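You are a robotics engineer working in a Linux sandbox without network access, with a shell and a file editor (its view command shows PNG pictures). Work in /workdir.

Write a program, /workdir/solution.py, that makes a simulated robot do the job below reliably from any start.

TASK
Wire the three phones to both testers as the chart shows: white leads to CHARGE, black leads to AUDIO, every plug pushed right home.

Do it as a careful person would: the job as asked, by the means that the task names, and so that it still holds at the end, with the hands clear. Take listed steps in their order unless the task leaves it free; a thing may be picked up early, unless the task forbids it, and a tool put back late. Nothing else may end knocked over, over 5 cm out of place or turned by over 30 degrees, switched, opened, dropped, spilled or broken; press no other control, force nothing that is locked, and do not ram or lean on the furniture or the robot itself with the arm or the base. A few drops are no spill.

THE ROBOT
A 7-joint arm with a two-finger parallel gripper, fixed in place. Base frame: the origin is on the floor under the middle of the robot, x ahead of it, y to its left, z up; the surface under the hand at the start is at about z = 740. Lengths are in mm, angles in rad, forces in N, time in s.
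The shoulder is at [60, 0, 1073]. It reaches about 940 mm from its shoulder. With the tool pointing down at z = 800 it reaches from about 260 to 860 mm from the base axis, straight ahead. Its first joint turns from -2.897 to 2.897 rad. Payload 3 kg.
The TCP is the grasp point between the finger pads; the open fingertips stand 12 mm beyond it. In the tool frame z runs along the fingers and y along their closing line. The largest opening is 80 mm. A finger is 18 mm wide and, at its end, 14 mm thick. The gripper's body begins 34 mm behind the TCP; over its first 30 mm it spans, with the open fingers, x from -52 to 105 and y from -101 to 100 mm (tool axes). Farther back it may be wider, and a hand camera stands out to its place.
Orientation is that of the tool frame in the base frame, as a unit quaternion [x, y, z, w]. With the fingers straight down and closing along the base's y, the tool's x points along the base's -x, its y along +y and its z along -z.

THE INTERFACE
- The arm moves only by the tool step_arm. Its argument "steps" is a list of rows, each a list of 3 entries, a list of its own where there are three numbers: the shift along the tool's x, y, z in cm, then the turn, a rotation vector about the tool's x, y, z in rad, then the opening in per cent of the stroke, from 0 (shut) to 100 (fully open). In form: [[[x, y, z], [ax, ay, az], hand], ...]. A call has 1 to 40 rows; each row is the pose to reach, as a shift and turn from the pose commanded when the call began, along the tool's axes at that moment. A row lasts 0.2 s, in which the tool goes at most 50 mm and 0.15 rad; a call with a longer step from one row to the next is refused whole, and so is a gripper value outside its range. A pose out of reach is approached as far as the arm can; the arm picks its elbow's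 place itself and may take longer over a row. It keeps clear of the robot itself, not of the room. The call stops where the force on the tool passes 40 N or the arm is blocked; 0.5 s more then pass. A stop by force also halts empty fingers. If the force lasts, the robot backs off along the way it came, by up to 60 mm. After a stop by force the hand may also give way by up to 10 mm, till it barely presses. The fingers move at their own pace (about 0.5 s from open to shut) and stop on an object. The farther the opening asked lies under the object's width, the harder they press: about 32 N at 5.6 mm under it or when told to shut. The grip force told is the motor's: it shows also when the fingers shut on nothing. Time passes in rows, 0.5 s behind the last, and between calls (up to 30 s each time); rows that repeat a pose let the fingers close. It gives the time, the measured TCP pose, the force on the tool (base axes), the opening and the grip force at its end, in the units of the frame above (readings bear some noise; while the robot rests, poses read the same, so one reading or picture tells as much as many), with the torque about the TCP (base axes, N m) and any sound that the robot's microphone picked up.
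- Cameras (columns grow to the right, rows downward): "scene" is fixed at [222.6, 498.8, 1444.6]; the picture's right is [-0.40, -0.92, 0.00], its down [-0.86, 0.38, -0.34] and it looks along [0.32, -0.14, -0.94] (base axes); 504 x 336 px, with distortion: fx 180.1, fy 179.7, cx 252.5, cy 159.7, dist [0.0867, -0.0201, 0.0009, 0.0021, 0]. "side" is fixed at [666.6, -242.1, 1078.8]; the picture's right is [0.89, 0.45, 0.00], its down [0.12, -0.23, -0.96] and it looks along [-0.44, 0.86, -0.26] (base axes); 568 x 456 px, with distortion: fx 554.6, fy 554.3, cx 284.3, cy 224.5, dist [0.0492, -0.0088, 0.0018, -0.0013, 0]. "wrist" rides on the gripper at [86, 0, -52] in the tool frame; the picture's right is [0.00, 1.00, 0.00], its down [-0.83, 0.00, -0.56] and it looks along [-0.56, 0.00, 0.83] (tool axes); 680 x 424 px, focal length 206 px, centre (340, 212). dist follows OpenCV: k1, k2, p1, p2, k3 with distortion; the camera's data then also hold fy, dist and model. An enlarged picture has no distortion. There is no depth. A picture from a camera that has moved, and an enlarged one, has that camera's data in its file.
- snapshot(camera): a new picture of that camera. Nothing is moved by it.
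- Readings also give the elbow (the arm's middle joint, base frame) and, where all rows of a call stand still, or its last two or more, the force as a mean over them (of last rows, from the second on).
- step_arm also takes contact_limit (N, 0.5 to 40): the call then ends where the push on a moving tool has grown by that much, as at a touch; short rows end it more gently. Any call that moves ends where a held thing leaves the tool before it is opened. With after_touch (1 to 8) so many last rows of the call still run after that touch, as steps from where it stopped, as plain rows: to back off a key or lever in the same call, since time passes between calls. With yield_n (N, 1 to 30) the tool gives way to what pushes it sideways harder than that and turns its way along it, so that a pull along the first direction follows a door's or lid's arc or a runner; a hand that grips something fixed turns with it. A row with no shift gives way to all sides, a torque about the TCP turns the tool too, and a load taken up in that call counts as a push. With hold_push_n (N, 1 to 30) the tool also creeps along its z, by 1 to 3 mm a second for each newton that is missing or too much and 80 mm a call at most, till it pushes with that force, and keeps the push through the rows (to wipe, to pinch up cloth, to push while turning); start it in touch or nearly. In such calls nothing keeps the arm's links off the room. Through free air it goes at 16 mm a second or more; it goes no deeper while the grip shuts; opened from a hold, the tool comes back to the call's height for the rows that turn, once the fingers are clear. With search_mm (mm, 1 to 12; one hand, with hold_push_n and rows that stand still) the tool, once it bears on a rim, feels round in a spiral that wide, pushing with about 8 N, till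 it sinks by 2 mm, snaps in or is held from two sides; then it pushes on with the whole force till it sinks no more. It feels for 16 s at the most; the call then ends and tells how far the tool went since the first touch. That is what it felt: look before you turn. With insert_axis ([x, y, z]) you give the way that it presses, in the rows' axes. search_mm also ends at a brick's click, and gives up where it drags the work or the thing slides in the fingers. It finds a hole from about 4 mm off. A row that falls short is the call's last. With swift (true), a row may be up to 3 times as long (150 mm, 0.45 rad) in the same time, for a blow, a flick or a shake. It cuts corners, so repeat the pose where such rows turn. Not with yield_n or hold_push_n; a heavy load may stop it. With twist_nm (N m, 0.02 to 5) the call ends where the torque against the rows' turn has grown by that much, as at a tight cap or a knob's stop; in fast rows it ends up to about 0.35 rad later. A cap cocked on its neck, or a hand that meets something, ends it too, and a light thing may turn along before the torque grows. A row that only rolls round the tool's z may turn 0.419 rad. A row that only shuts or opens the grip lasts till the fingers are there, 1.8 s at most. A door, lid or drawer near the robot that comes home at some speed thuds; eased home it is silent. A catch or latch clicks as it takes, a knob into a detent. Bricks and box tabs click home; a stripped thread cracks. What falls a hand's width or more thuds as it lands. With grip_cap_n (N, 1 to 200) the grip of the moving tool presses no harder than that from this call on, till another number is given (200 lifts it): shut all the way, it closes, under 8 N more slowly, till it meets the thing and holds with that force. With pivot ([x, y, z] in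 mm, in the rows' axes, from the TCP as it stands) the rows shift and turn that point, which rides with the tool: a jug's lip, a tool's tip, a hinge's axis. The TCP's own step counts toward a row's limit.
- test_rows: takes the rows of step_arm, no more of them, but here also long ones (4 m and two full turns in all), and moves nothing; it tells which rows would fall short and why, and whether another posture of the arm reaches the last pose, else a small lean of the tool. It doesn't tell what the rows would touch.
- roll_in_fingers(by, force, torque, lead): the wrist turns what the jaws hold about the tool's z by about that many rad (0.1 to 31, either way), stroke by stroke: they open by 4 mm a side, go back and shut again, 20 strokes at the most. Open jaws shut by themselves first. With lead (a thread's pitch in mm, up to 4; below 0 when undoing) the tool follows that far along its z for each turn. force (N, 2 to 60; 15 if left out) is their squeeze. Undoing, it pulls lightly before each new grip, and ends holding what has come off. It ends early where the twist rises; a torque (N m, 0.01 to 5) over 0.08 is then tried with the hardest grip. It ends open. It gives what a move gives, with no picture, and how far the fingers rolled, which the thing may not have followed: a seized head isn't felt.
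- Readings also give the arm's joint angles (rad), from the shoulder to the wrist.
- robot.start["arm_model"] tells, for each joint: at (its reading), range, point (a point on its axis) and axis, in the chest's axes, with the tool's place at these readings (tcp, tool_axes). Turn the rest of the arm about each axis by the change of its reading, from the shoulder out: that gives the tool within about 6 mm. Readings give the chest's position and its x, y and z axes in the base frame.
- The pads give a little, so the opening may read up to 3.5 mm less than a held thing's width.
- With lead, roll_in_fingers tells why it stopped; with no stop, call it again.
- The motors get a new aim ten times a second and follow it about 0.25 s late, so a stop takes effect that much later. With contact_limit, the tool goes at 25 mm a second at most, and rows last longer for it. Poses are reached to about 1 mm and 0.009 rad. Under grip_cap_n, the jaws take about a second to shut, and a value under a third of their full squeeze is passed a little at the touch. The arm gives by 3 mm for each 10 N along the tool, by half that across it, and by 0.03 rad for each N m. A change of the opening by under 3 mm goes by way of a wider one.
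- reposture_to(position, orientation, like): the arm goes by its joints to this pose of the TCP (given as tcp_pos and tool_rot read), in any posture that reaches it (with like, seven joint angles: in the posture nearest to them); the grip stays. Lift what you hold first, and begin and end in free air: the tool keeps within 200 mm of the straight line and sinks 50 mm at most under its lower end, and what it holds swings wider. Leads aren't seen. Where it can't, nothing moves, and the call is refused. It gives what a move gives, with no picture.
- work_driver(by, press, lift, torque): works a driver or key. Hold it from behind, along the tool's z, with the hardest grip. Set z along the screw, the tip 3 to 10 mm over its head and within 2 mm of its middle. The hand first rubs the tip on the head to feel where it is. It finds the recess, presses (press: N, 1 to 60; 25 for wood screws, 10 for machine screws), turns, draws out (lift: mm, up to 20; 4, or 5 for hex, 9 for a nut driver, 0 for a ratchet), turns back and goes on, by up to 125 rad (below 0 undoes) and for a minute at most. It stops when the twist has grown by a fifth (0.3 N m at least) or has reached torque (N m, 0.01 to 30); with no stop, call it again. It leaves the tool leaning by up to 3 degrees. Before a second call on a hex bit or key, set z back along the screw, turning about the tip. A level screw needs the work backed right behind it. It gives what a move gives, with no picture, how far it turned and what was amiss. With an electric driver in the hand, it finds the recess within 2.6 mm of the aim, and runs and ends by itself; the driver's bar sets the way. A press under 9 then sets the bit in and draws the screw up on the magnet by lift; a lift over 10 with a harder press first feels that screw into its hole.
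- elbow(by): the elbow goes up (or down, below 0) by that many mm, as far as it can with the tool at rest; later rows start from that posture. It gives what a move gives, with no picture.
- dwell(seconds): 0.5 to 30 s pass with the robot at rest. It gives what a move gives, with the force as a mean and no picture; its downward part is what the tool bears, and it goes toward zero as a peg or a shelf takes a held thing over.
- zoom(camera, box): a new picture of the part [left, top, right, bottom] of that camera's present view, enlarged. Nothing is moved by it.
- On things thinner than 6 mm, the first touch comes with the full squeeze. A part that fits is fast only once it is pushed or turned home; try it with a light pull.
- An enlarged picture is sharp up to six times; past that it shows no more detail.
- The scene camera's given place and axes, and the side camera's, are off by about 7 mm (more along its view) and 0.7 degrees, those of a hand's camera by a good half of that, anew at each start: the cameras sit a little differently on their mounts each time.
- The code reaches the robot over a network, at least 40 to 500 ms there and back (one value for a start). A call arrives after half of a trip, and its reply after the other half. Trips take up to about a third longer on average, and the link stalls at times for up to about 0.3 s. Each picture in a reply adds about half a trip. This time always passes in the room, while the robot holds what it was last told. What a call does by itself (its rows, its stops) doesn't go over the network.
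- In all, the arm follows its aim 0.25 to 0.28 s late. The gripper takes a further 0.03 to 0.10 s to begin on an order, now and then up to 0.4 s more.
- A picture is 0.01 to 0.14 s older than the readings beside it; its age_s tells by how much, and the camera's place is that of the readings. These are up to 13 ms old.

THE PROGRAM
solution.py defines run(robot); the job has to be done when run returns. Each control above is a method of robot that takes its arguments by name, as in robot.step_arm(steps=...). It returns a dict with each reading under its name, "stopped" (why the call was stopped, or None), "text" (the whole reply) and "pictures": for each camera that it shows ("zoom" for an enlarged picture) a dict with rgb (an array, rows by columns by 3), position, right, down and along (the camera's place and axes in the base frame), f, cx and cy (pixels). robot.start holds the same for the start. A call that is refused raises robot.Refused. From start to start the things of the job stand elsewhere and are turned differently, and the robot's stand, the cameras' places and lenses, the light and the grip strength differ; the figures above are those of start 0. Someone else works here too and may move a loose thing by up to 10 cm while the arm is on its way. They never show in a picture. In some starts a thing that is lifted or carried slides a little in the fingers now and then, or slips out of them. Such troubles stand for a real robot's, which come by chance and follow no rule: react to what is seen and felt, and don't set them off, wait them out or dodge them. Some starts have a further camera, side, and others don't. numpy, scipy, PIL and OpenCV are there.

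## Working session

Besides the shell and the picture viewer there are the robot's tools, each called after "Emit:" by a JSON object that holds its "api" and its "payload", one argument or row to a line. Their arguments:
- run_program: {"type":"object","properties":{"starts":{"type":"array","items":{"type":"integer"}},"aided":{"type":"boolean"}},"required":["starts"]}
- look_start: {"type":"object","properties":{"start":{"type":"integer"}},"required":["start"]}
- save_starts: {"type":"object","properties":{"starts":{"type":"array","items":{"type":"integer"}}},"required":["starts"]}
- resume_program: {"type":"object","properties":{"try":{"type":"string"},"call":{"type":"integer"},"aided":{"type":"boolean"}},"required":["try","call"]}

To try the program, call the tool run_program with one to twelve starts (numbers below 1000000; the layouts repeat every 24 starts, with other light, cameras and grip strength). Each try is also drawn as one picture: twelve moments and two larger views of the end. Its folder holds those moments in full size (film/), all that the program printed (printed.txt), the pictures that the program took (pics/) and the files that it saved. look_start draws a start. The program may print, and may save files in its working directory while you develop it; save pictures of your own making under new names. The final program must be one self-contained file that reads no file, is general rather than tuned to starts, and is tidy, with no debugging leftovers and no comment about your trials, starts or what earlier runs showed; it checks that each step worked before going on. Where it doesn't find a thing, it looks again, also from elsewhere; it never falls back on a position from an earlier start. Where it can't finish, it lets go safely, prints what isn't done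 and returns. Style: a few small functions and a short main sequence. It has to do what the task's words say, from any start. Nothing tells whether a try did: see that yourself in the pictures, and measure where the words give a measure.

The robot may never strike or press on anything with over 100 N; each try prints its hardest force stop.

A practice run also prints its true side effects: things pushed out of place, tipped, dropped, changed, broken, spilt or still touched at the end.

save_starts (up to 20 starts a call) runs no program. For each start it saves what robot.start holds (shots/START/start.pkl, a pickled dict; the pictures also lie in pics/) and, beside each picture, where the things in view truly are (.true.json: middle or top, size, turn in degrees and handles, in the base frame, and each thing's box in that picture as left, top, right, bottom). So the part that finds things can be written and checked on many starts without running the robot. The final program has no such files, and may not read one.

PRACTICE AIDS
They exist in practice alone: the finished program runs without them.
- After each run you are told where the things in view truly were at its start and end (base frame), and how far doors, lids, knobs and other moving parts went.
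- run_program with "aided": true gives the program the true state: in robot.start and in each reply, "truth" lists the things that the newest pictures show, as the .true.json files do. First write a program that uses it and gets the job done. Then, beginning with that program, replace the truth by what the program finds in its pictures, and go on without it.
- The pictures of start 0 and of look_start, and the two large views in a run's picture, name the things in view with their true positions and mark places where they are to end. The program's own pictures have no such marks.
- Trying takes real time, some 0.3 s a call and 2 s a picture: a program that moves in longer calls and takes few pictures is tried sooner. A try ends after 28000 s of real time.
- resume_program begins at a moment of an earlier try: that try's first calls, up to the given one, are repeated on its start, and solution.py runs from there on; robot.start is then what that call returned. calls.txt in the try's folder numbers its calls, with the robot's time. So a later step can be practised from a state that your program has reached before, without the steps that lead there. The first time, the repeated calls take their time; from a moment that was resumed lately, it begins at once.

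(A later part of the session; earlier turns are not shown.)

View /tmp/a.png

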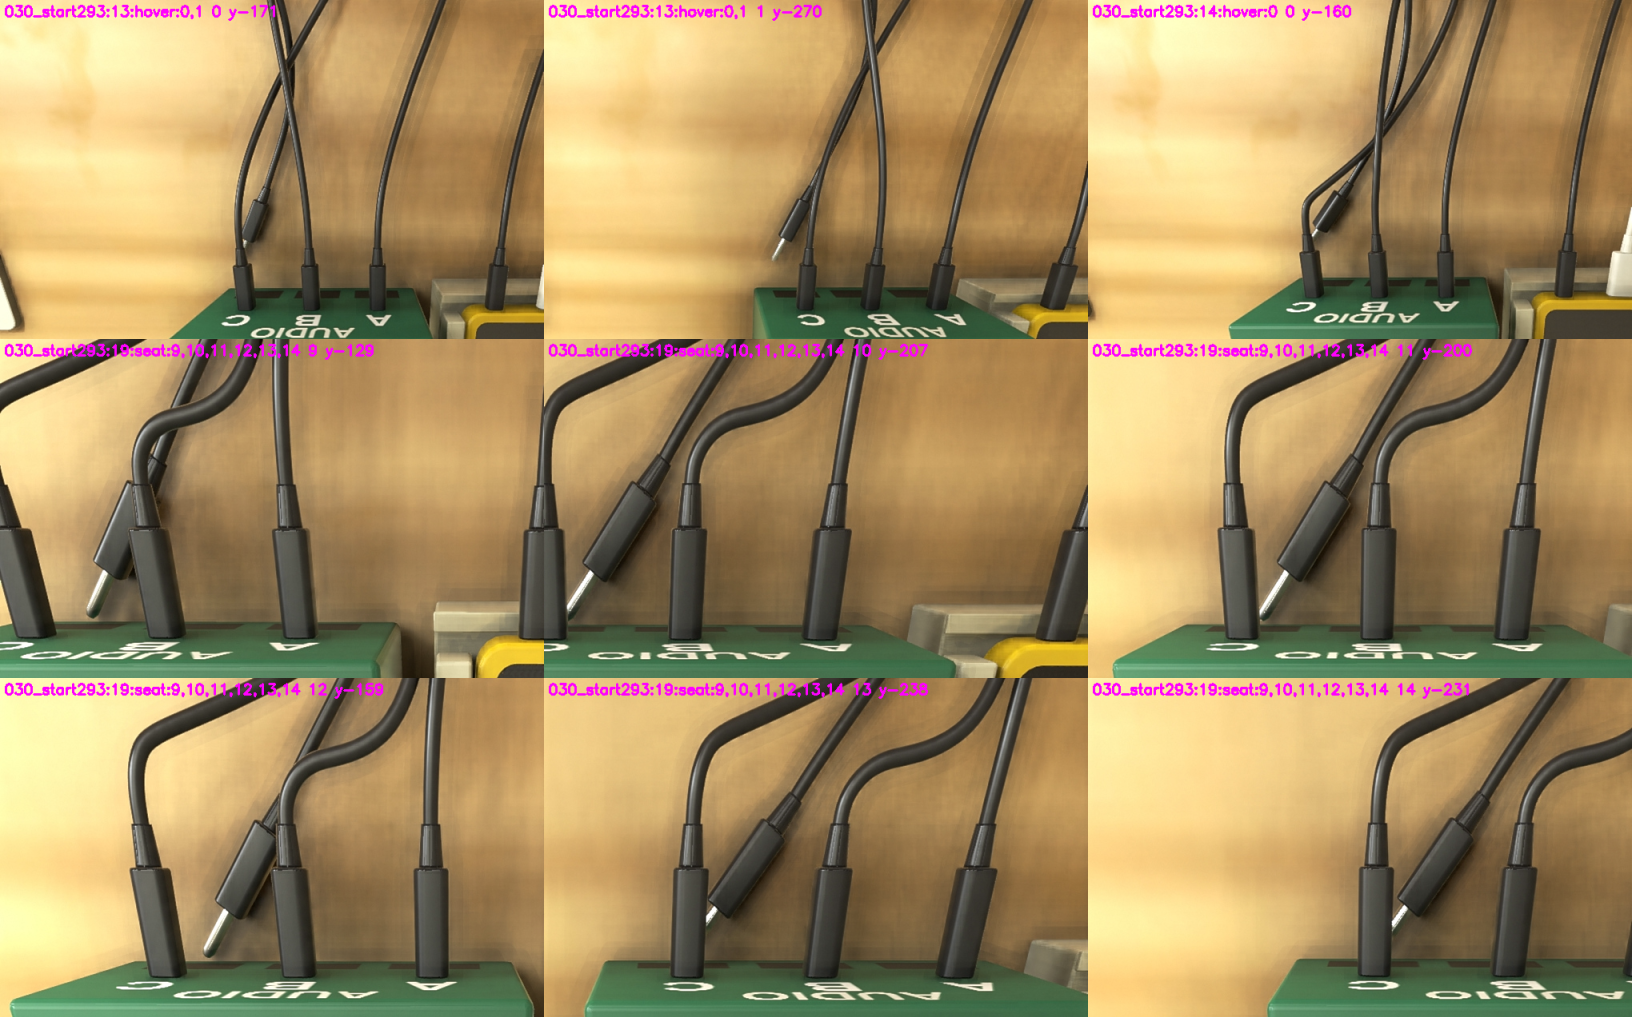

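```bash
cd /workdir && wc -l src/*.py && cat src/50_work.py
```

```text
  105 src/00_head.py
  170 src/10_hand.py
  190 src/20_rig.py
  263 src/30_leads.py
  160 src/40_plan.py
  385 src/50_work.py
   98 src/60_main.py
   41 src/dev_common.py
    6 src/dev_force.py
   15 src/dev_gather.py
   58 src/dev_log.py
    9 src/dev_resume.py
    1 src/dev_short.py
 1501 total
# ---------------------------------------------------------------- handling

# A way to take hold: the hand's pose, the width between the fingers, the way in from the side, the
# range of the opening once they are shut, the lead's heading between them, how the plug lies then,
# how far its nose dips, and whether it can go in so.
Hold = namedtuple("Hold", "pos rot width entry gaps along plug dip square")
Fit = namedtuple("Fit", "gap skew")


def hold_as_it_is(hand, kind, front):
    """The hold on a plug that is in the fingers and points at the rig."""
    return Hold(*hand.aim, 0, np.zeros(3), None, 0.0, Plug(kind, front[:2], 0.0, front[2]), 0.0, True)


def grip_pose(point, heading, lean=0.0, level=0.0):
    """The pose that has the fingers' ends at a level, on either side of a point."""
    rot = tool_axes(heading, lean)
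    return lifted(point, level + 3.5 + 7 * abs(lean)) - (FINGERTIP - 3.5) * rot[:, 2], rot


def socket_lean(hand, socket):
    """The least lean with which the hand reaches a socket."""
    return next((lean for lean in (0, 0.1, 0.2) if hand.reaches(*grip_pose((-GRIP_BACK, socket[1]), 0, lean, 32))), 0.3)


def exact_plug(views, seen, eye):
    """The exact pose and kind of a plug that was seen from `eye`."""
    tops = [TopView(seen.front - 100, seen.front + 100, 0.5).add(view) for view in views]
    between, fits = (views[0].eye + views[1].eye) / 2, []
    for kind in (k for k, build in BUILDS.items() if build.colour == BUILDS[seen.kind].colour):
        fit = fit_plug(tops, replace(seen, kind=kind), 1.6, span(6, 1.5), span(0.18, 0.06), range(0, 36, 5), eye=eye)
        fits.append(fit_plug(tops, fit, 0.9, span(1.5, 0.5), span(0.06, 0.03), span(3, 1.5), between))
    best = max(fits, key=lambda fit: fit.score)
    fine = fit_plug(tops, best, 0.4, span(0.6, 0.3), span(0.03, 0.015), span(1.4, 0.7), between)
    clearest = max(fit_plug([top], best, 0.9, [0], [0]).score for top in tops)
    return replace(fine, score=(best.score + clearest) / 2)


def seen_cable(near, plug):
    """Points along a plug's cable as far as the map shows it without a break, and its headings there."""
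    cable, headings = cable_of(near, plug, 120)
    shown = np.minimum.accumulate(ndimage.maximum_filter1d(near.at(BUILDS[plug.kind].colour, cable), 5)) > 0.3
    count = max(shown.sum() - 1, 1)
    return cable[:count], headings[:count]


def look_closer(hand, top, seen, plugs):
    """The plug as a close look shows it, and a map round it, with the others' metal tips drawn in."""
    views = look_down(hand, lifted(seen.behind(45), seen.z), 200, 2.2, (50, -50), 0.27)
    plug = exact_plug(views, seen, top.eye(seen.front))
    near = max((stereo(views, plug.behind(45), z) for z in np.linspace(plug.z, 2.3, 3)),
               key=lambda level: min(len(seen_cable(level, plug)[0]), 15))
    for other in plugs:
        if other is not seen and other.score > 0.5:
            near.draw("taken", [other.front, other.behind(2 - BUILDS[other.kind].tip)], 4, 1)
    return plug, near


def grip_spots(near, plug):
    """[(cost, point, heading, thickness)] on a plug and its cable; all else goes on the map as "other"."""
    build = BUILDS[plug.kind]
    cable, headings = seen_cable(near, plug)
    near.maps["other"] = near.maps["taken"].copy()
    near.draw("other", [plug.behind(-4), plug.behind(build.length)], build.width + 4, 0)
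    near.draw("other", [plug.behind(-build.tip), plug.root, *cable], 8, 0)
    beside = np.array([cable + side * towards(headings + np.pi / 2) for side in (-6.5, -5, -3.5, 3.5, 5, 6.5)])
    mingled = near.at(build.colour, beside).max(0) > 0.4
    doubt = 6 * (np.cumsum(mingled | (near.at(build.colour, cable) < 0.5)) - 2).clip(0)
    doubt = doubt + 15 * (abs(wrap(headings - plug.heading)) - 0.6).clip(0)
    return [(0, plug.grip, plug.heading, build.width), (20, plug.behind(4), plug.heading, build.width),
            *((18 + max(k / 2, 2 * k - 20) + doubt[k], cable[k], headings[k], CABLE_WIDTH)
              for k in range(1, len(cable) - 1, 2))]


def ways_in(near, point, heading):
    """[(cost, offset)] of places near a hold where the shut fingers come down, and the plug up, clear of cables."""
    offsets = grid(span(52, 4), span(52, 4), [0])
    fingers = patch(point + offsets[:, :2], heading, span(12, 2), span(FINGER_THICKNESS + 4, 2))
    nose = patch(point + offsets[:, :2], heading, np.arange(14, 29, 2), span(8, 2))
    costs = (near.at("air", fingers).sum(1) + 0.4 * near.at("air", nose).sum(1)).clip(0, 30)
    costs += 0.2 * near.at("other", fingers).sum(1).clip(0, 25) + 0.4 * np.linalg.norm(offsets, axis=1)
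    return [(costs[k], offsets[k]) for k in costs.argsort()]


def holds(hand, near, plug, socket, seated):
    """(cost, hold) for each way to take hold that the hand has room for. Shutting turns a thing square."""
    for cost, point, along, thickness in grip_spots(near, plug):
        thin, square = thickness == CABLE_WIDTH, cost == 0 and plug.z < 12 and plug.kind == socket[0]
        level = max(min(plug.rise - 1, near.z - 4), 0) if thin else max(plug.rise - 1, 1)
        for skew, square in itertools.product(span(1.05 if thin else 0.6, 0.15), {square, False}):
            heading = along + skew if square else wrap(2 * (along + skew)) / 2
            width = thickness / np.cos(skew) + 18 * np.tan(abs(skew))
            least = socket_lean(hand, socket) if square else 0
            poses = (grip_pose(point, heading, lean, level) for lean in (0, 0.1, 0.2, 0.3) if lean >= least)
            pose = next((pose for pose in poses if hand.can(*pose, seated)), None)
            if pose and point[0] > BENCH_FRONT:
                front = point + turn(Z, skew)[:2, :2] @ (plug.front - point)
                held = Plug(plug.kind, front, wrap(plug.heading + skew), BUILDS[plug.kind].height / 2 + plug.rise)
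                on_boot = np.linalg.norm(point - plug.root) < 11
                gaps = (0.8, 4.6 if on_boot else 2.85) if thin else (4.6, (thickness if square else width) + 1.5)
                crowd = (clutter(near, point, heading, width, "taken" if thin else "other")
                         + near.at("other", patch(point, heading, span(10, 1), span(width / 2 + 1.5, 1))).sum())
                yield (cost + 14 * (cost == 0 and not square) + 12 * abs(skew) + min(0.7 * crowd, 40 + 0.1 * crowd),
                       Hold(*pose, width, None, gaps, along + skew, held, 0.055 * plug.rise, square))


def best_hold(hand, near, plug, socket, seated, misses):
    """The best way to take hold, if any: of the plug so that it can go in, else of it or its cable, to move it."""
    least, best = np.inf, None
    for cost, hold in sorted(holds(hand, near, plug, socket, seated), key=lambda option: option[0]):
        cost += 12 * sum(np.linalg.norm(hold.pos - miss.pos) < 18 and np.allclose(hold.rot, miss.rot, atol=0.7)
                         and miss.square == hold.square for miss in misses)
        if cost < least:
            effort, entry = next((way for way in ways_in(near, hold.pos[:2], bearing_of(-hold.rot[:, 0]))
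                                  if hand.can(hold.pos + way[1] + HOVER * Z, hold.rot, seated)), (np.inf, None))
            if cost + effort < least:
                least, best = cost + effort, hold._replace(entry=entry)
    return best


def lower(hand, pos, past=0.0):
    """Come down gently to a point, or a little past it; how far above it the hand ends."""
    heights = [h for h in (8, 5, 3, 1.8, 0.8, 0, -0.6, -1.2) if -past <= h < hand.aim[0][2] - pos[2]]
    hand.go(*(pos + h * Z for h in heights), step=4.5, contact_limit=3)
    return hand.pos[2] - pos[2]


def shut(hand):
    return hand.go(opening=0, rest=4)


def shuts_freely(hand):
    """Shut the fingers softly, to feel whether something wedges under them, and open them a little again."""
    free = hand.go(opening=0, rest=5, grip_cap_n=SOFT_GRIP) and hand.force[2] < 7
    return hand.go(opening=hand.gap + 3.5, rest=1, grip_cap_n=FULL_GRIP) and free


def make_room(hand):
    """Press lightly on what lies under a finger, and slide it away by opening the hand."""
    pos, rot = hand.aim
    wide = min(hand.gap + 32, 80)
    ends = pos + grid([-9, 9], np.array([-1, 1]) * (wide / 2 + FINGER_THICKNESS + 4), [-20, 10]) @ rot.T
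    if not hand.hits(ends):
        hand.go(rest=1, hold_push_n=3)
        hand.go(opening=wide, rest=2, hold_push_n=3)
        hand.aim = hand.pos, rot
        hand.go(pos + 5 * Z, rest=1)


def pinch(hand, hold):
    """Take the hold, and give it as it turned out. The fingers come in shut, so no other cable gets between them."""
    over, past = hold.pos + HOVER * Z, 1.2 * (hold.gaps[0] < 1)
    hand.move((lifted(over + hold.entry, 90), hold.rot), lifted(over + hold.entry, 65), opening=0)
    hand.move(over + hold.entry, over + hold.entry, over, step=8, contact_limit=8)
    for attempt, wider in enumerate((0, 7, 1, 1)):
        if attempt >= 2:
            make_room(hand)
        hand.move(over, opening=hold.width + 2 * GRIP_PLAY + wider, rest=2)
        hand.settle(1.0)
        if lower(hand, hold.pos, past) < 3.5:
            break
    else:
        raise Trouble("the fingers came down on something")
    hand.go(hand.aim[0] + Z * max(0.3 * hand.force[2].clip(0, 6), hold.pos[2] - past - 0.4 - hand.pos[2]))
    if not (shuts_freely(hand) and shut(hand) and hold.gaps[0] < hand.gap < hold.gaps[1]):
        raise Trouble(f"the fingers shut to {hand.gap} mm")
    flat = -2.05 < hand.gap - BUILDS[hold.plug.kind].width < 0.1 and hand.force[2] < 3.5
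    return hold._replace(square=hold.square and flat)


def let_go(hand, height=100):
    """Open a little and draw the fingers up and back; if a cable pulls, open wide and move off it."""
    if hand.opening == 0:
        hand.go(opening=hand.gap + 4.3, rest=2)
    hand.go(hand.aim[0] + 16 * Z - 5 * X, step=8)
    for aside in (0, 15, -15):
        hand.go(opening=70 if aside else 35, grip_cap_n=FULL_GRIP)
        if aside:
            slack = lifted(hand.aim[0], min(hand.aim[0][2], 55))
            hand.go(slack + aside * hand.aim[1][:, 1] - 5 * X, step=10, contact_limit=10)
        if hand.aim[0][2] >= height or hand.go(lifted(hand.aim[0], height), step=10, contact_limit=6):
            return


def carry(hand, hold, pos, rot):
    """Draw the held lead out the way the fingers came in, and take it to a pose, nose up so that it does not kink."""
    hand.go(hand.aim[0] + HOVER * Z, step=5)
    out, start_rot = hand.aim[0] + hold.entry, hand.aim[1]
    high, above = lifted(out, CARRY_HEIGHT), lifted(pos, CARRY_HEIGHT)
    left = lifted(towards(hold.along + np.pi / 2), 0) @ start_rot
    nose_up = turn(left, np.hypot(*start_rot[:2, 2]) - 0.4)
    way = [(p, r @ nose_up if hand.can(p, r @ nose_up) else r)
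           for p, r in ((high, start_rot), (high + min(-45 - high[0], 0) * X, start_rot), (above, rot))]
    if not hand.go(out, *way, (pos, rot), step=20, contact_limit=8):
        if hand.gap > 0.8:
            if hand.aim[0][2] > 55 and np.linalg.norm((hand.aim[0] - out)[:2]) > 8:
                hand.go(way[1], (high, start_rot), step=20, contact_limit=12)
            lower(hand, lifted(hand.aim[0], out[2] - 5))
        raise Trouble("the lead is caught, or has slipped out")


def free_place(hand, top, plug, seated):
    """The hand's pose that lays the held lead's plug where it can be gripped squarely."""
    pos, rot = hand.aim
    width, pivot = BUILDS[plug.kind].width, plug.behind(190)
    floor, places = FINGERTIP + 5 + 7 * np.hypot(*rot[:2, 2]), []
    trailing = ramp(np.linalg.norm(pos[:2] - plug.grip), 20, 60)
    top.draw("taken", [plug.front, plug.root], width + 3, 0)
    for grip in grid(np.arange(-255, -59, 15), plug.grip[1] + span(150, 15), [0])[:, :2]:
        shift, ahead = np.linalg.norm(grip - plug.grip), bearing_of(grip - pivot)
        spin = turn(Z, np.clip(wrap(ahead - plug.heading), *np.array([-2.2, 2.2]) - bearing_of(-rot[:, 0])))
        end = lifted(grip + (spin @ (pos - lifted(plug.grip, 0)))[:2], floor)
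        if shift > 25 and abs(grip[1]) < 320 and end[0] > BENCH_FRONT and hand.can(end, spin @ rot, seated):
            square = hand.can(*grip_pose(grip + [12, 0], ahead, 0.1), seated)
            swept = patch(np.linspace(plug.grip, grip, int(shift)), plug.heading, span(12, 1), [0])
            crowd = (clutter(top, grip, ahead, width + 10) + clutter(top, grip, ahead, width - 20)
                     + clutter(top, end[:2], ahead, 0) / 2 + trailing * top.at("taken", swept).sum())
            places.append((shift + abs(np.linalg.norm(grip - pivot) - 176) + 25 * abs(ahead) + 300 * (not square)
                           + min(crowd, 200), end, spin @ rot))
    if not places:
        raise Trouble("there is no room for the plug")
    return min(places, key=lambda place: place[0])[1:]


def set_aside(hand, top, hold, seated):
    """Bring the held lead to a free place and put it down; a flat plug that is held on its edge is tipped over."""
    end, rot = free_place(hand, top, hold.plug, seated)
    on_edge = BUILDS[hold.plug.kind].colour == "white" and 4.6 < hand.gap < 9
    rolled = [(lifted(end, 66), rot @ turn(X, roll)) for roll in np.random.permutation([-0.85, 0.85])]
    tipped = next((pose for pose in rolled if on_edge and hand.can(*pose, seated)), None)
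    if tipped:
        carry(hand, hold, tipped[0], rot)
        hand.go(tipped, rest=2, contact_limit=8)
    else:
        carry(hand, hold, end + 8 * Z, rot)
        lower(hand, end)


def push(hand, distance, force=16.0):
    """Push toward the rig until something stops the hand firmly, and ease off."""
    hand.go(hand.aim[0] + distance * X, step=1.5, contact_limit=max(force + min(hand.force[0], 0), 3))
    hand.go(hand.aim[0] + 0.2 * min(hand.force[0] + 3, 0) * X)


def insert(hand, socket, front):
    """Push the held plug in; `front` is its body's front in the tool frame. True if it snapped home."""
    def error():
        return hand.pos + hand.rot @ front - mouth(socket)

    def astray():
        return error()[0] > 6 or np.linalg.norm(error()[1:]) > 9 or abs(hand.gap - gap) > 1.5

    tip, gap = BUILDS[socket[0]].tip, hand.gap
    hand.heard.discard("snap")
    hand.go(hand.aim[0] + (6 - error()[0]) * X, step=2, contact_limit=5)
    if error()[0] > 1.5 - tip:
        push(hand, 9 - min(error()[0], 0))
    for force in (16, 20, 24) if socket[0] == "jack" else (16,):
        if "snap" in hand.heard or astray():
            break
        hand.go(hand.aim[0] - 1 * X)
        hand.go(rest=3, hold_push_n=10, search_mm=force / 4, insert_axis=(X @ hand.aim[1]).tolist())
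        hand.aim = hand.pos, hand.aim[1]
        if not astray():
            push(hand, 9 - min(error()[0], 0), force)
    jammed = -0.5 * tip < error()[0] < 0.5 and abs(error()[1]) < 2 and abs(error()[2]) < 6
    if jammed and "snap" not in hand.heard and not astray():
        hand.go(opening=gap + 3.5, rest=2)
        hand.go(hand.aim[0] - error()[2] * Z, rest=2)
        if shut(hand) and not astray():
            push(hand, 9 - min(error()[0], 0), 20)
    return "snap" in hand.heard


def plug_in(hand, top, hold, socket, seated):
    """Carry the held plug to its socket and push it home, if need be at another slant; else put it down."""
    plug, build, gap = hold.plug, BUILDS[hold.plug.kind], hand.gap
    middle = (lifted(plug.behind(build.length / 2), plug.z) - hand.pos) @ hand.rot * [1, 0, 1]
    most = 0.45 - np.hypot(*hold.rot[:2, 2])
    likely = min(hold.dip, most)
    for attempt, dip in enumerate((likely, likely + 0.2 if likely + 0.15 < most else likely - 0.2)):
        rot = turn(Y, -dip) @ turn(Z, -plug.heading) @ hold.rot
        front = middle + build.length / 2 * X @ rot
        ready = mouth(socket) - (build.tip + 6) * X - rot @ front
        if attempt == 0:
            carry(hand, hold, ready + [-25, 0, 18], rot)
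        if hand.go((ready - 8 * X, rot), ready - 8 * X, ready, step=8, contact_limit=6):
            hand.go(rest=2)
            hand.settle()
        if abs(hand.gap - gap) > 2.5:
            raise Trouble("the plug slipped out")
        if insert(hand, socket, front):
            return
        hand.move(hand.aim[0] + (ready[0] - 8 - hand.aim[0][0]) * X, step=4)
    set_aside(hand, top, hold_as_it_is(hand, plug.kind, hand.aim[0] + rot @ front), seated)
    raise Trouble("the plug did not go in")


def fit_in_view(view, socket):
    """How far the plug in a socket stands out from home and how far it is askew, or None if there is no plug."""
    def strip(skew, shift, xs, ys):
        return top.at(build.colour, patch((0, socket[1] + shift), skew, xs, ys)).reshape(len(ys), -1)

    def contrast(pose):
        parts = (np.arange(-build.length, -9), build.width / 2), (-build.length - np.arange(4, 10), 2.3)
        return sum(strip(*pose, xs, [0.8 - half, half - 0.8]).sum() - strip(*pose, xs, [-0.8 - half, half + 0.8]).sum()
                   for xs, half in parts) - 2 * abs(pose[0])

    build = BUILDS[socket[0]]
    top = TopView((-100, socket[1] - 50), (0, socket[1] + 50), 0.25, SOCKET_HEIGHT).add(view)
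    skew, shift = max(itertools.product(span(0.3, 0.02), span(1.5, 0.5)), key=contrast)
    xs = np.arange(-build.length - 22, -12, 0.25)
    xs = xs[top.at("seen", np.c_[xs, 0 * xs + socket[1]]) == 1]
    widths = 0.25 * strip(skew, shift, xs, span(build.width / 2 + 1, 0.25)).sum(0)
    slope = (-build.length - view.eye[0]) / (view.eye[2] - SOCKET_HEIGHT)
    rear = 0.5 - build.length - (0 if socket[0] == "jack" else 0.35 * build.height * slope)
    gaps = np.arange(-1.5, build.tip + 1, 0.1)
    models = np.interp(xs + gaps[:, None] - rear, [-BOOT - 0.3, -BOOT + 0.3, -0.4, 0.4],
                       [CABLE_WIDTH, 4.4, 5.4, build.width])
    scales = (np.median(widths / models, axis=1, keepdims=True)).clip(0.85, 1.05)
    gap = gaps[((scales * models - widths) ** 2).clip(0, build.width ** 2 / 4).sum(1).argmin()]
    body, boot = widths[xs > rear - gap], widths[abs(xs - rear + gap + 5) < 3]
    found = gap < build.tip and len(body) and np.median(body) > 0.7 * build.width and np.median(boot) > 2
    return Fit(gap, skew) if found else None


def fit_of(hand, socket):
    """The fit of a socket's plug, or None; one that does not seem nearly home is viewed from the sides too."""
    fits = []
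    for side in (0, 40, -40):
        fit = fit_in_view(look_down(hand, mouth(socket) - 30 * X, 200, 4.5, (side,))[0], socket)
        fits += [fit] if fit else []
        if fit and fit.gap < 2.5:
            break
    return min(fits, default=None)


def grip_boot(hand, socket, fit):
    """Grip the plug in a socket by its boot, and set it straight; True if the fingers have it."""
    lean = socket_lean(hand, socket)
    back = fit.gap + BUILDS[socket[0]].length + 11 + 8 * lean
    pos, rot = grip_pose((-back, socket[1]), 0, lean, SOCKET_HEIGHT - 4.5)
    aside = -back * fit.skew * Y
    hand.move((pos + aside + 60 * Z, rot), pos + aside + 12 * Z, opening=14, rest=2)
    hand.settle()
    if lower(hand, pos + aside) > 3 or not shut(hand) or hand.gap < 0.8:
        return False
    hand.go(hand.aim[0] - 1.2 * aside, hand.aim[0] - aside, step=2, contact_limit=12)
    return True


def push_again(hand, socket, fit):
    """Push home a plug that stands out of its socket; gives its fit then, or None if no plug is in it."""
    there = grip_boot(hand, socket, fit)
    if there:
        push(hand, fit.gap + 9, 20)
    let_go(hand)
    return fit_of(hand, socket) if there or fit.gap < 2.5 else None


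def draw_out(hand, top, socket):
    """Unplug a lead and lift it, which draws its other end out into the open; gives the hold on it."""
    spots = grid([-190], socket[1] + span(195, 15), [0])[:, :2]
    spots = spots[abs(spots[:, 1]) < 280]
    spot = spots[top.at("taken", patch(spots, 0, span(70, 2), span(44, 2))).sum(1).argmin()]
    if not grip_boot(hand, socket, Fit(0, 0)):
        raise Trouble("the plug in the socket could not be gripped")
    out = hand.aim[0] - 35 * X
    hand.move(out, step=3)
    clear = lifted(out - 20 * X, CARRY_HEIGHT)
    hand.go(clear, lifted(spot, CARRY_HEIGHT), lifted(spot, DRAW_HEIGHT), step=20, contact_limit=8)
    hand.move(clear, out, step=15, rest=2)
    return hold_as_it_is(hand, socket[0], mouth(socket) - 35 * X)


def filled(hand, sockets):
    """Those of the sockets that have a plug; one that is askew, or stands out more than the others, is pushed home."""
    fits = {socket: fit_of(hand, socket) for socket in SOCKETS if socket in sockets}
    usual = np.clip(np.median([0, 0] + [fit.gap for fit in fits.values() if fit]), -0.7, 0.4)
    for socket, (gap, skew) in itertools.product(fits, ((0.65, 0.07), (0.85, 0.09), (1.1, 0.11))):
        if fits[socket] and (fits[socket].gap > usual + gap or abs(fits[socket].skew) > skew):
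            fits[socket] = push_again(hand, socket, fits[socket])
    return {socket for socket, fit in fits.items() if fit and fit.gap < 2.5}
```

```bash
cd /workdir && cat src/60_main.py && cat tmp/lib.py && cat tmp/sv3.py && cat build.sh && ls src tmp | head -150
```

```text
# ---------------------------------------------------------------- the job

class Job:
    """What is known so far: the filled sockets, which ends belong together, and what did not work."""

    def __init__(self, hand, links):
        self.hand, self.links = hand, links
        self.seated, self.tried = set(), set()
        self.leads, self.doubts, self.misses = [], [], []
        self.idle = self.stalled = 0  # steps since a plug was last taken, and since one last went in

    def check_sockets(self):
        """Look at every socket that has had a plug; True if all twelve are filled."""
        self.hand.heard.discard("pop")
        self.seated = filled(self.hand, self.tried)
        return len(self.seated) == len(SOCKETS) and "pop" not in self.hand.heard

    def look_over(self):
        """A map of the bench, the loose plugs on it, any that seem too many, and the leads."""
        self.idle, self.stalled = self.idle + 1, self.stalled + 1
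        if self.idle % 4 == 0:
            self.doubts = []
        top, seamless, plugs, spare = survey(self.hand, self.seated, self.doubts, (90, 0, -90)[self.idle % 3])
        if any(plug.score > 0.7 for plug in spare) or self.idle % 4 == 3 or "pop" in self.hand.heard:
            self.check_sockets()
            plugs, _, spare = loose_plugs(top, self.seated, self.doubts)
        leads = pair_up(seamless, plugs, self.links, self.seated, self.leads)
        self.leads += leads
        return top, plugs, spare, leads

    def take(self, top, seen, plugs, socket):
        """Look closely at a plug and take hold of it."""
        plug, near = look_closer(self.hand, top, seen, plugs)
        real = plug.score > 0.54 - 0.025 * self.idle
        if not real or plug.kind != seen.kind and plug.score > 0.88:
            self.doubts.append((seen, replace(plug, score=plug.score * real)))
            raise Trouble("the plug is not where it was")
        hold = best_hold(self.hand, near, plug, socket, self.seated, self.misses)
        if hold is None:
            self.doubts.append((seen, replace(seen, score=0.3)))
            raise Trouble("the plug cannot be reached")
        self.idle = 0
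        self.misses.append(hold)
        return pinch(self.hand, hold)

    def seat(self, top, hold, socket):
        """Put the held plug into its socket and let go; unless it snapped home, look what the socket has."""
        self.tried.add(socket)
        self.seated.discard(socket)
        try:
            plug_in(self.hand, top, hold, socket, self.seated)
        except Trouble:
            let_go(self.hand, 220)
            self.seated |= filled(self.hand, [socket])
            raise
        self.seated.add(socket)
        let_go(self.hand)

    def step(self):
        """Put one plug in, or bring one to where it can be gripped."""
        top, plugs, spare, leads = self.look_over()
        begun = [a for link in self.links for a, b in (link, link[::-1]) if a in self.seated and b not in self.seated]
        if begun and self.stalled % 8 == 0:
            socket = begun[self.stalled // 8 % len(begun)]
            return self.seat(top, draw_out(self.hand, top, socket), socket)
        seen, socket = (next_move(top, leads, self.links, self.seated, self.misses)
                        or odd_move(plugs + spare, self.links, self.seated))
        hold = self.take(top, seen, plugs, socket)
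        if hold.square:
            self.seat(top, hold, socket)
            self.leads = [tuple(socket if end is seen else end for end in lead) for lead in self.leads]
            self.misses.pop()
            self.stalled = 0
        else:
            set_aside(self.hand, top, hold, self.seated)
            let_go(self.hand)

    def wire(self):
        for _ in range(MAX_STEPS):
            try:
                if len(self.seated) == len(SOCKETS) and self.check_sockets():
                    return
                self.step()
            except (Trouble, self.hand.robot.Refused) as trouble:
                print("Trying again:", trouble)
                let_go(self.hand, 220)
        raise Trouble(f"these sockets are still empty: {[s for s in SOCKETS if s not in self.seated]}")


def run(robot):
    hand = Hand(robot)
    try:
        find_rig(hand)
        Job(hand, read_chart(hand, calibrate(hand))).wire()
        print("All twelve plugs are home.")
    except (Trouble, robot.Refused) as trouble:
        print("Not done:", trouble)
    hand.rise(200)
import sys,pickle,glob,os,numpy as np,cv2,time
from PIL import Image
sys.path.insert(0,'/workdir')
import types
S=types.ModuleType('S'); sys.modules['S']=S
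for f in sorted(glob.glob('/workdir/'+os.environ.get('SRC','src')+'/[0-9]*.py')): exec(compile(open(f).read(),f,'exec'),S.__dict__)
np.set_printoptions(precision=2, suppress=True, linewidth=170)
def load(name):
    d=pickle.load(open(name+'.pkl','rb')); v=S.View.__new__(S.View)
    v.rgb=np.array(Image.open(name+'.png').convert('RGB')); v.picture=d['picture']; v.f=d['picture']['f']; v.centre=np.array([d['picture']['cx'],d['picture']['cy']]); v.eye=d['eye']; v.axes=d['axes']; v.extra=d
    return v
def gathered():
    out={}
    for d in sorted(glob.glob('/workdir/runs/01[123]_start*')):
        if os.path.exists(d+'/s_r4.pkl'): out[int(d.split('start')[1])]=d
    return dict(sorted(out.items()))
def up(im): return np.ascontiguousarray(im[::-1,::-1])
def tile(ims,cols,out,sc=1):
    ims=[cv2.resize(i,None,fx=sc,fy=sc,interpolation=cv2.INTER_AREA if sc<1 else cv2.INTER_CUBIC) for i in ims]
    h=max(i.shape[0] for i in ims); w=max(i.shape[1] for i in ims); rows=(len(ims)+cols-1)//cols
    M=np.zeros((rows*h,cols*w,3),np.uint8)
    for k,i in enumerate(ims): M[k//cols*h:k//cols*h+i.shape[0],k%cols*w:k%cols*w+i.shape[1]]=i if i.ndim==3 else i[...,None]
    Image.fromarray(M).save(out)
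def loadv(name):
    d=pickle.load(open(name,'rb')); v=S.View.__new__(S.View)
    v.rgb=cv2.imdecode(d['rgb'],1); v.picture=d['picture']; v.f=d['picture']['f']; v.centre=np.array([d['picture']['cx'],d['picture']['cy']]); v.eye=d['eye']; v.axes=d['axes']; v.extra=d; v.name=name
    return v
from lib import *
ims=[]
for a in sys.argv[1:]:
    d,y=a.split(':'); y=float(y); best=None
    for f in sorted(glob.glob(f'/workdir/runs/{d}/v*seat.pkl')):
        v=loadv(f)
        if abs(v.eye[1]-y)<8: best=v
    im=best.rgb.copy(); cv2.putText(im,a,(5,20),0,0.6,(255,0,255),2); ims.append(im)
tile(ims,2,'/tmp/a.png',0.9)
#!/bin/bash
# usage: build.sh [dev part ...]
cd /workdir
extra=""; for p in "$@"; do extra="$extra src/$p.py"; done
cat src/[0-9]*.py $extra > solution.py && python -c "import solution"
src:
00_head.py
10_hand.py
20_rig.py
30_leads.py
40_plan.py
50_work.py
60_main.py
dev_common.py
dev_force.py
dev_gather.py
dev_log.py
dev_resume.py
dev_short.py

tmp:
a.png
around.py
b.png
ba.py
blk.py
card.py
cases.py
ch.py
ch2.py
coarse.py
crop.py
cross.py
det.py
e1.py
e2.py
e3.py
e4.py
e7.py
e8.py
e9.py
ed.py
exact.py
fin.py
fit1.py
fm.py
fm2.py
fol.pkl
fol.py
fol2.pkl
fol2.py
grips.py
gv.py
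hv.py
ih.pkl
ih0.py
ih1.py
ih2.py
ins.py
ins2.py
js.py
lay.py
lib.py
m.py
mg.py
miss.py
mk14.py
mkresume.py
mkset.py
mont.py
mos.py
near.py
o.png
pair.py
pc.py
pe2.py
pe3.py
pe4.py
pev.py
pl.py
pset.py
pt.py
pv.py
pv3.py
rh.py
rows.pkl
scene0.png
scene1.png
seat.py
show.py
showset.py
smoke.py
st.py
steps.py
surv.py
sv.py
sv2.py
sv3.py
sv4.py
t1.py
t10.py
t11.py
t12.py
t13.py
t14.py
t15.py
t16.py
t2.py
t3.py
t4.py
t5.py
t6.py
t7.py
t8.py
t9.py
tr.py
vf.py
vf2.py
wrist0.png
wrist1.png
x2.npy
```

```bash
cd /workdir && cat src/00_head.py src/10_hand.py
```

```text
"""Wire three phones to the CHARGE and AUDIO testers as the chart shows.

All work is done in the rig's frame: the origin lies on the bench under the middle of the row of
sockets, x runs into the sockets, y to the left and z up. Lengths are in mm, angles in rad.
"""
import copy
import functools
import itertools
from collections import namedtuple
from dataclasses import dataclass, replace

import cv2
import numpy as np
from scipy import ndimage
from scipy.optimize import least_squares
from scipy.spatial.transform import Rotation

X, Y, Z = np.eye(3)
BENCH_HEIGHT, BENCH_FRONT = 740.0, -305.0
MAX_STEPS = 90

# The rig's build.
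SOCKET_HEIGHT = 35.0
TESTER_Y, TESTER_PITCH, PHONE_PITCH = 198.0, 32.0, 86.0
CHARGE = [("wide", TESTER_Y + k * TESTER_PITCH) for k in (1, 0, -1)]
AUDIO = [("jack", -TESTER_Y + k * TESTER_PITCH) for k in (1, 0, -1)]
PHONE_USB = [("slim", k * PHONE_PITCH + 3) for k in (1, 0, -1)]
PHONE_JACK = [("jack", k * PHONE_PITCH - 24) for k in (1, 0, -1)]
SOCKETS = CHARGE + PHONE_USB + PHONE_JACK + AUDIO
SOCKET_RIM = {"wide": (15.0, 7.0), "slim": (11.0, 5.0), "jack": (6.0, 6.0)}
CHART_FOOT, CHART_LEAN, CHART_COLUMN = 154.0, 0.38, 130.5
RIG_BOXES = np.array([[(0, 145, 0), (116, 251, 70)], [(0, -251, 0), (116, -145, 70)],
                      [(-4, -145, 0), (160, 145, 30)], [(0, -145, 0), (160, 145, 44)],
                      [(33, -145, 0), (46, 145, 54)], [(150, -185, 0), (260, 185, 270)]], float)

# The leads' build: a plug's body (length, width, height), its metal tip's length and its colour.
Build = namedtuple("Build", "length width height tip colour")
BUILDS = {"wide": Build(24, 16, 8, 9, "white"), "slim": Build(21, 12, 6, 7, "white"),
          "jack": Build(22, 8, 8, 14, "black")}
BOOT, CABLE_LENGTH, CABLE_WIDTH, TRACE_STEP = 8.0, 430.0, 3.3, 5.0

# The hand's outline in the tool frame, and the room it keeps out of besides the rig.
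HAND_BOXES = [((-22, -102, -64), (22, 102, -34)), ((-53, -17, -70), (-20, 17, -38)),
              ((66, -18, -70), (106, 18, -32)), ((-9, -30, -34), (9, 30, 12))]
OFF_LIMITS = np.array([[(50, 430, 0), (400, 900, 400)], [(50, -900, 0), (400, -430, 400)]], float)
FINGERTIP, FINGER_THICKNESS = 12.5, 14.0
SOFT_GRIP, FULL_GRIP = 6.0, 200.0
GRIP_BACK, GRIP_PLAY, HOVER, CARRY_HEIGHT, DRAW_HEIGHT = 14.0, 3.5, 10.0, 72.0, 390.0

# The hand camera in the tool frame, near enough to aim a zoom.
CAMERA_PLACE = np.array([86.0, 0, -52])
CAMERA_AXES = np.array([[0, 1, 0], [-0.827, 0, -0.563], [-0.563, 0, 0.827]]).T
PICTURE, FOCAL = np.array([680, 424]), 206.0


class Trouble(Exception):
    """A step did not work."""


def unit(v):
    return v / max(np.linalg.norm(v), 1e-9)


def ramp(v, low, high):
    return np.clip((v - low) / (high - low), 0, 1)


def wrap(angle):
    return (angle + np.pi) % (2 * np.pi) - np.pi


def turn(axis, angle):
    return Rotation.from_rotvec(np.multiply(axis, angle)).as_matrix()


def tool_axes(heading=0.0, lean=0.0):
    """Fingers down, the camera behind them facing `heading`; `lean` tips the fingers forward."""
    return turn(Z, heading) @ turn(Y, np.pi - lean)


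def span(half, step):
    """Even steps from about -half through 0 to half."""
    return step * np.arange(-round(half / step), round(half / step) + 1)


def grid(xs, ys, zs):
    return np.stack(np.meshgrid(xs, ys, zs), -1).reshape(-1, 3).astype(float)


def towards(heading):
    return np.stack([np.cos(heading), np.sin(heading)], -1)


def lifted(point, z):
    return np.array([point[0], point[1], z], float)


def bearing_of(v):
    return np.arctan2(v[1], v[0])


def mouth(socket):
    return np.array([0, socket[1], SOCKET_HEIGHT])


# ---------------------------------------------------------------- arm and camera

class View:
    """A picture of the hand camera, placed in the hand's working frame."""

    def __init__(self, picture, hand):
        self.picture, self.rgb = picture, picture["rgb"]
        self.f, self.centre = picture["f"], np.array([picture["cx"], picture["cy"]])
        self.place(hand.mount, hand.origin, hand.axes)

    def place(self, mount, origin, axes):
        told = np.array([self.picture[k] for k in ("right", "down", "along")]).T
        self.eye = (self.picture["position"] + told @ mount[:3] - origin) @ axes
        self.axes = axes.T @ told @ Rotation.from_rotvec(mount[3:]).as_matrix()
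        return self

    def project(self, points):
        seen = (np.asarray(points) - self.eye) @ self.axes
        return self.centre + self.f * seen[..., :2] / np.maximum(seen[..., 2:], 1e-3)

    def shows(self, points, margin=0):
        pixels = self.project(points)
        return ((pixels >= margin) & (pixels <= PICTURE - 1 - margin)).all(-1)

    def sample(self, points, image=None, border=cv2.BORDER_REPLICATE):
        """The picture's (or image's) values at a 2-D array of points."""
        pixels = np.clip(self.project(points), -9, 9999).astype(np.float32)
        image = self.rgb if image is None else image
        return cv2.remap(image, pixels, None, cv2.INTER_LINEAR, borderMode=border)


def sheet(origin, across, down, us, vs):
    """Points on a plane, as rows by columns by 3."""
    return origin + np.asarray(us)[None, :, None] * across + np.asarray(vs)[:, None, None] * down


class Hand:
    """Moves the tool to poses in a working frame and takes pictures there."""

    def __init__(self, robot):
        self.robot, self.reading = robot, robot.start
        self.origin, self.axes, self.mount = np.zeros(3), np.eye(3), np.zeros(6)
        self.shoulder = np.add(robot.start["chest position"], robot.start["arm_model"]["point"][0])
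        self.opening, self.heard = self.gap, set()
        self.aim = self.pos, self.rot
        self.outline = np.vstack([grid(*(np.linspace(a, b, 2 + int((b - a) / 20)) for a, b in zip(*box)))
                                  for box in HAND_BOXES])

    def set_frame(self, origin, yaw):
        pos, rot = self.origin + self.axes @ self.aim[0], self.axes @ self.aim[1]
        shoulder = self.origin + self.axes @ self.shoulder
        self.origin, self.axes = np.array(origin, float), turn(Z, yaw)
        self.aim = (pos - self.origin) @ self.axes, self.axes.T @ rot
        self.shoulder = (shoulder - self.origin) @ self.axes

    @property
    def pos(self):
        return (self.reading["tcp_pos"] - self.origin) @ self.axes

    @property
    def rot(self):
        return self.axes.T @ Rotation.from_quat(self.reading["tool_rot"]).as_matrix()

    @property
    def force(self):
        return np.array(self.reading.get("mean force", self.reading["force"])) @ self.axes

    @property
    def gap(self):
        return self.reading["finger_gap"]

    def reaches(self, pos, rot):
        """Whether the pose leaves the elbow a useful bend."""
        to_wrist = pos - 207 * rot[:, 2] - self.shoulder
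        along = to_wrist @ rot[:, 2]
        return np.hypot(np.linalg.norm(to_wrist - along * rot[:, 2]) - 88, along) < 692

    @staticmethod
    def hits(points, seated=()):
        """Whether any of the points is at the rig, at a plug in one of the seated sockets, or off limits."""
        plugs = [[(-30, y - 6, 0), (0, y + 6, SOCKET_HEIGHT + 5)] for _, y in seated]
        low, high = np.array([*RIG_BOXES, *OFF_LIMITS, *plugs]).swapaxes(0, 1)
        return ((points[:, None] > low - 5) & (points[:, None] < high + [5, 5, 2])).all(-1).any()

    def can(self, pos, rot, seated=()):
        """Whether the pose is in reach and the hand has room there."""
        wrist_turn = bearing_of(-rot[:, 0]) - bearing_of(pos - self.shoulder)
        return self.reaches(pos, rot) and abs(wrist_turn) < 2.65 and not self.hits(pos + self.outline @ rot.T, seated)

    def go(self, *poses, opening=None, step=40.0, rest=0, **options):
        """Go through poses (a position, or a position and axes). False if the arm was stopped."""
        self.opening = self.opening if opening is None else opening
        path = [self.aim]
        for pose in poses or [self.aim]:
            pos, rot = pose if isinstance(pose, tuple) else (pose, path[-1][1])
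            start, start_rot = path[-1]
            shift, spin = pos - start, Rotation.from_matrix(start_rot.T @ rot).as_rotvec()
            n = int(np.ceil(max(np.linalg.norm(shift) / step, np.linalg.norm(spin) / 0.13, 1)))
            path += [(start + shift * k / n, start_rot @ turn(spin, k / n)) for k in range(1, n + 1)]
        path = path[1:] + path[-1:] * rest
        return all(self.run_rows(path[i:i + 20], options) for i in range(0, len(path), 20))

    def run_rows(self, path, options):
        start, start_rot = self.aim
        rows = [[((pos - start) @ start_rot / 10).tolist(),
                 Rotation.from_matrix(start_rot.T @ rot).as_rotvec().tolist(),
                 float(np.clip(self.opening / 0.8, 0, 100))] for pos, rot in path]
        self.reading = self.robot.step_arm(steps=rows, **options)
        self.heard.update(sound for sound in ("snap", "pop") if sound in self.reading["text"])
        self.aim = path[-1]
        if self.reading["stopped"] or np.linalg.norm(self.aim[0] - self.pos) > 10:
            way = unit(path[-1][0] - start)
            on_line = start + way * ((self.pos - start) @ way)
            straight = np.linalg.norm(on_line - self.pos) < 3 and np.allclose(start_rot, path[-1][1], atol=0.01)
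            self.aim = (on_line, start_rot) if straight else (self.pos, self.rot)
            return False
        return True

    def move(self, *poses, **options):
        """Like go, through free air, where a stop is a fault."""
        if not self.go(*poses, **options):
            raise Trouble(f"the arm fell short ({self.reading['stopped']})")

    def settle(self, within=0.7):
        """Take out most of what is left of the arm's error."""
        pos, rot = self.aim
        for share in (0.85, 0.6, 0.5):
            if np.linalg.norm(pos - self.pos) < within and np.allclose(rot, self.rot, atol=0.012):
                break
            self.aim = pos + share * (self.pos - pos), self.rot
            self.move((pos, rot), rest=2)

    def rise(self, height):
        if self.aim[0][2] < height:
            self.go(lifted(self.aim[0], height))

    def travel(self, pos, rot, opening):
        """Go to a pose high in the air, by the joints if the straight way fails or twists the arm."""
        self.rise(100)
        arrived = self.go((pos, rot), opening=opening, rest=2)
        if opening == 0 and self.gap > 1.2:
            self.go(opening=60, rest=5)
        joints = self.reading["joint angles"]
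        if arrived and max(abs(joints[2]), abs(joints[4])) < 1.3:
            return
        self.rise(200)
        place, axes = self.origin + self.axes @ pos, self.axes @ rot
        bearing = bearing_of(place)
        like = [bearing, 0.2, 0, 2.2, 0, 0.8, wrap(bearing - np.arctan2(-axes[0, 1], axes[1, 1]))]
        try:
            self.reading = self.robot.reposture_to(position=place.tolist(), like=[float(a) for a in like],
                                                   orientation=Rotation.from_matrix(axes).as_quat().tolist())
        except self.robot.Refused:
            pass
        self.aim = self.pos, self.rot
        self.move((pos, rot), rest=2)

    def look(self, target=None, zoom=1.0, box=None):
        """A picture, enlarged round a point or to a box."""
        if target is not None:
            seen = ((target - self.pos) @ self.rot - CAMERA_PLACE) @ CAMERA_AXES
            half = PICTURE / 2 / zoom
            middle = np.clip(PICTURE / 2 + FOCAL * seen[:2] / seen[2], half, PICTURE - half)
            box = [*(middle - half), *(middle + half)]
        if box is None:
            return View(self.robot.snapshot(camera="wrist")["pictures"]["wrist"], self)
        reply = self.robot.zoom(camera="wrist", box=[int(round(v)) for v in box])
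        return View(reply["pictures"]["zoom"], self)
```

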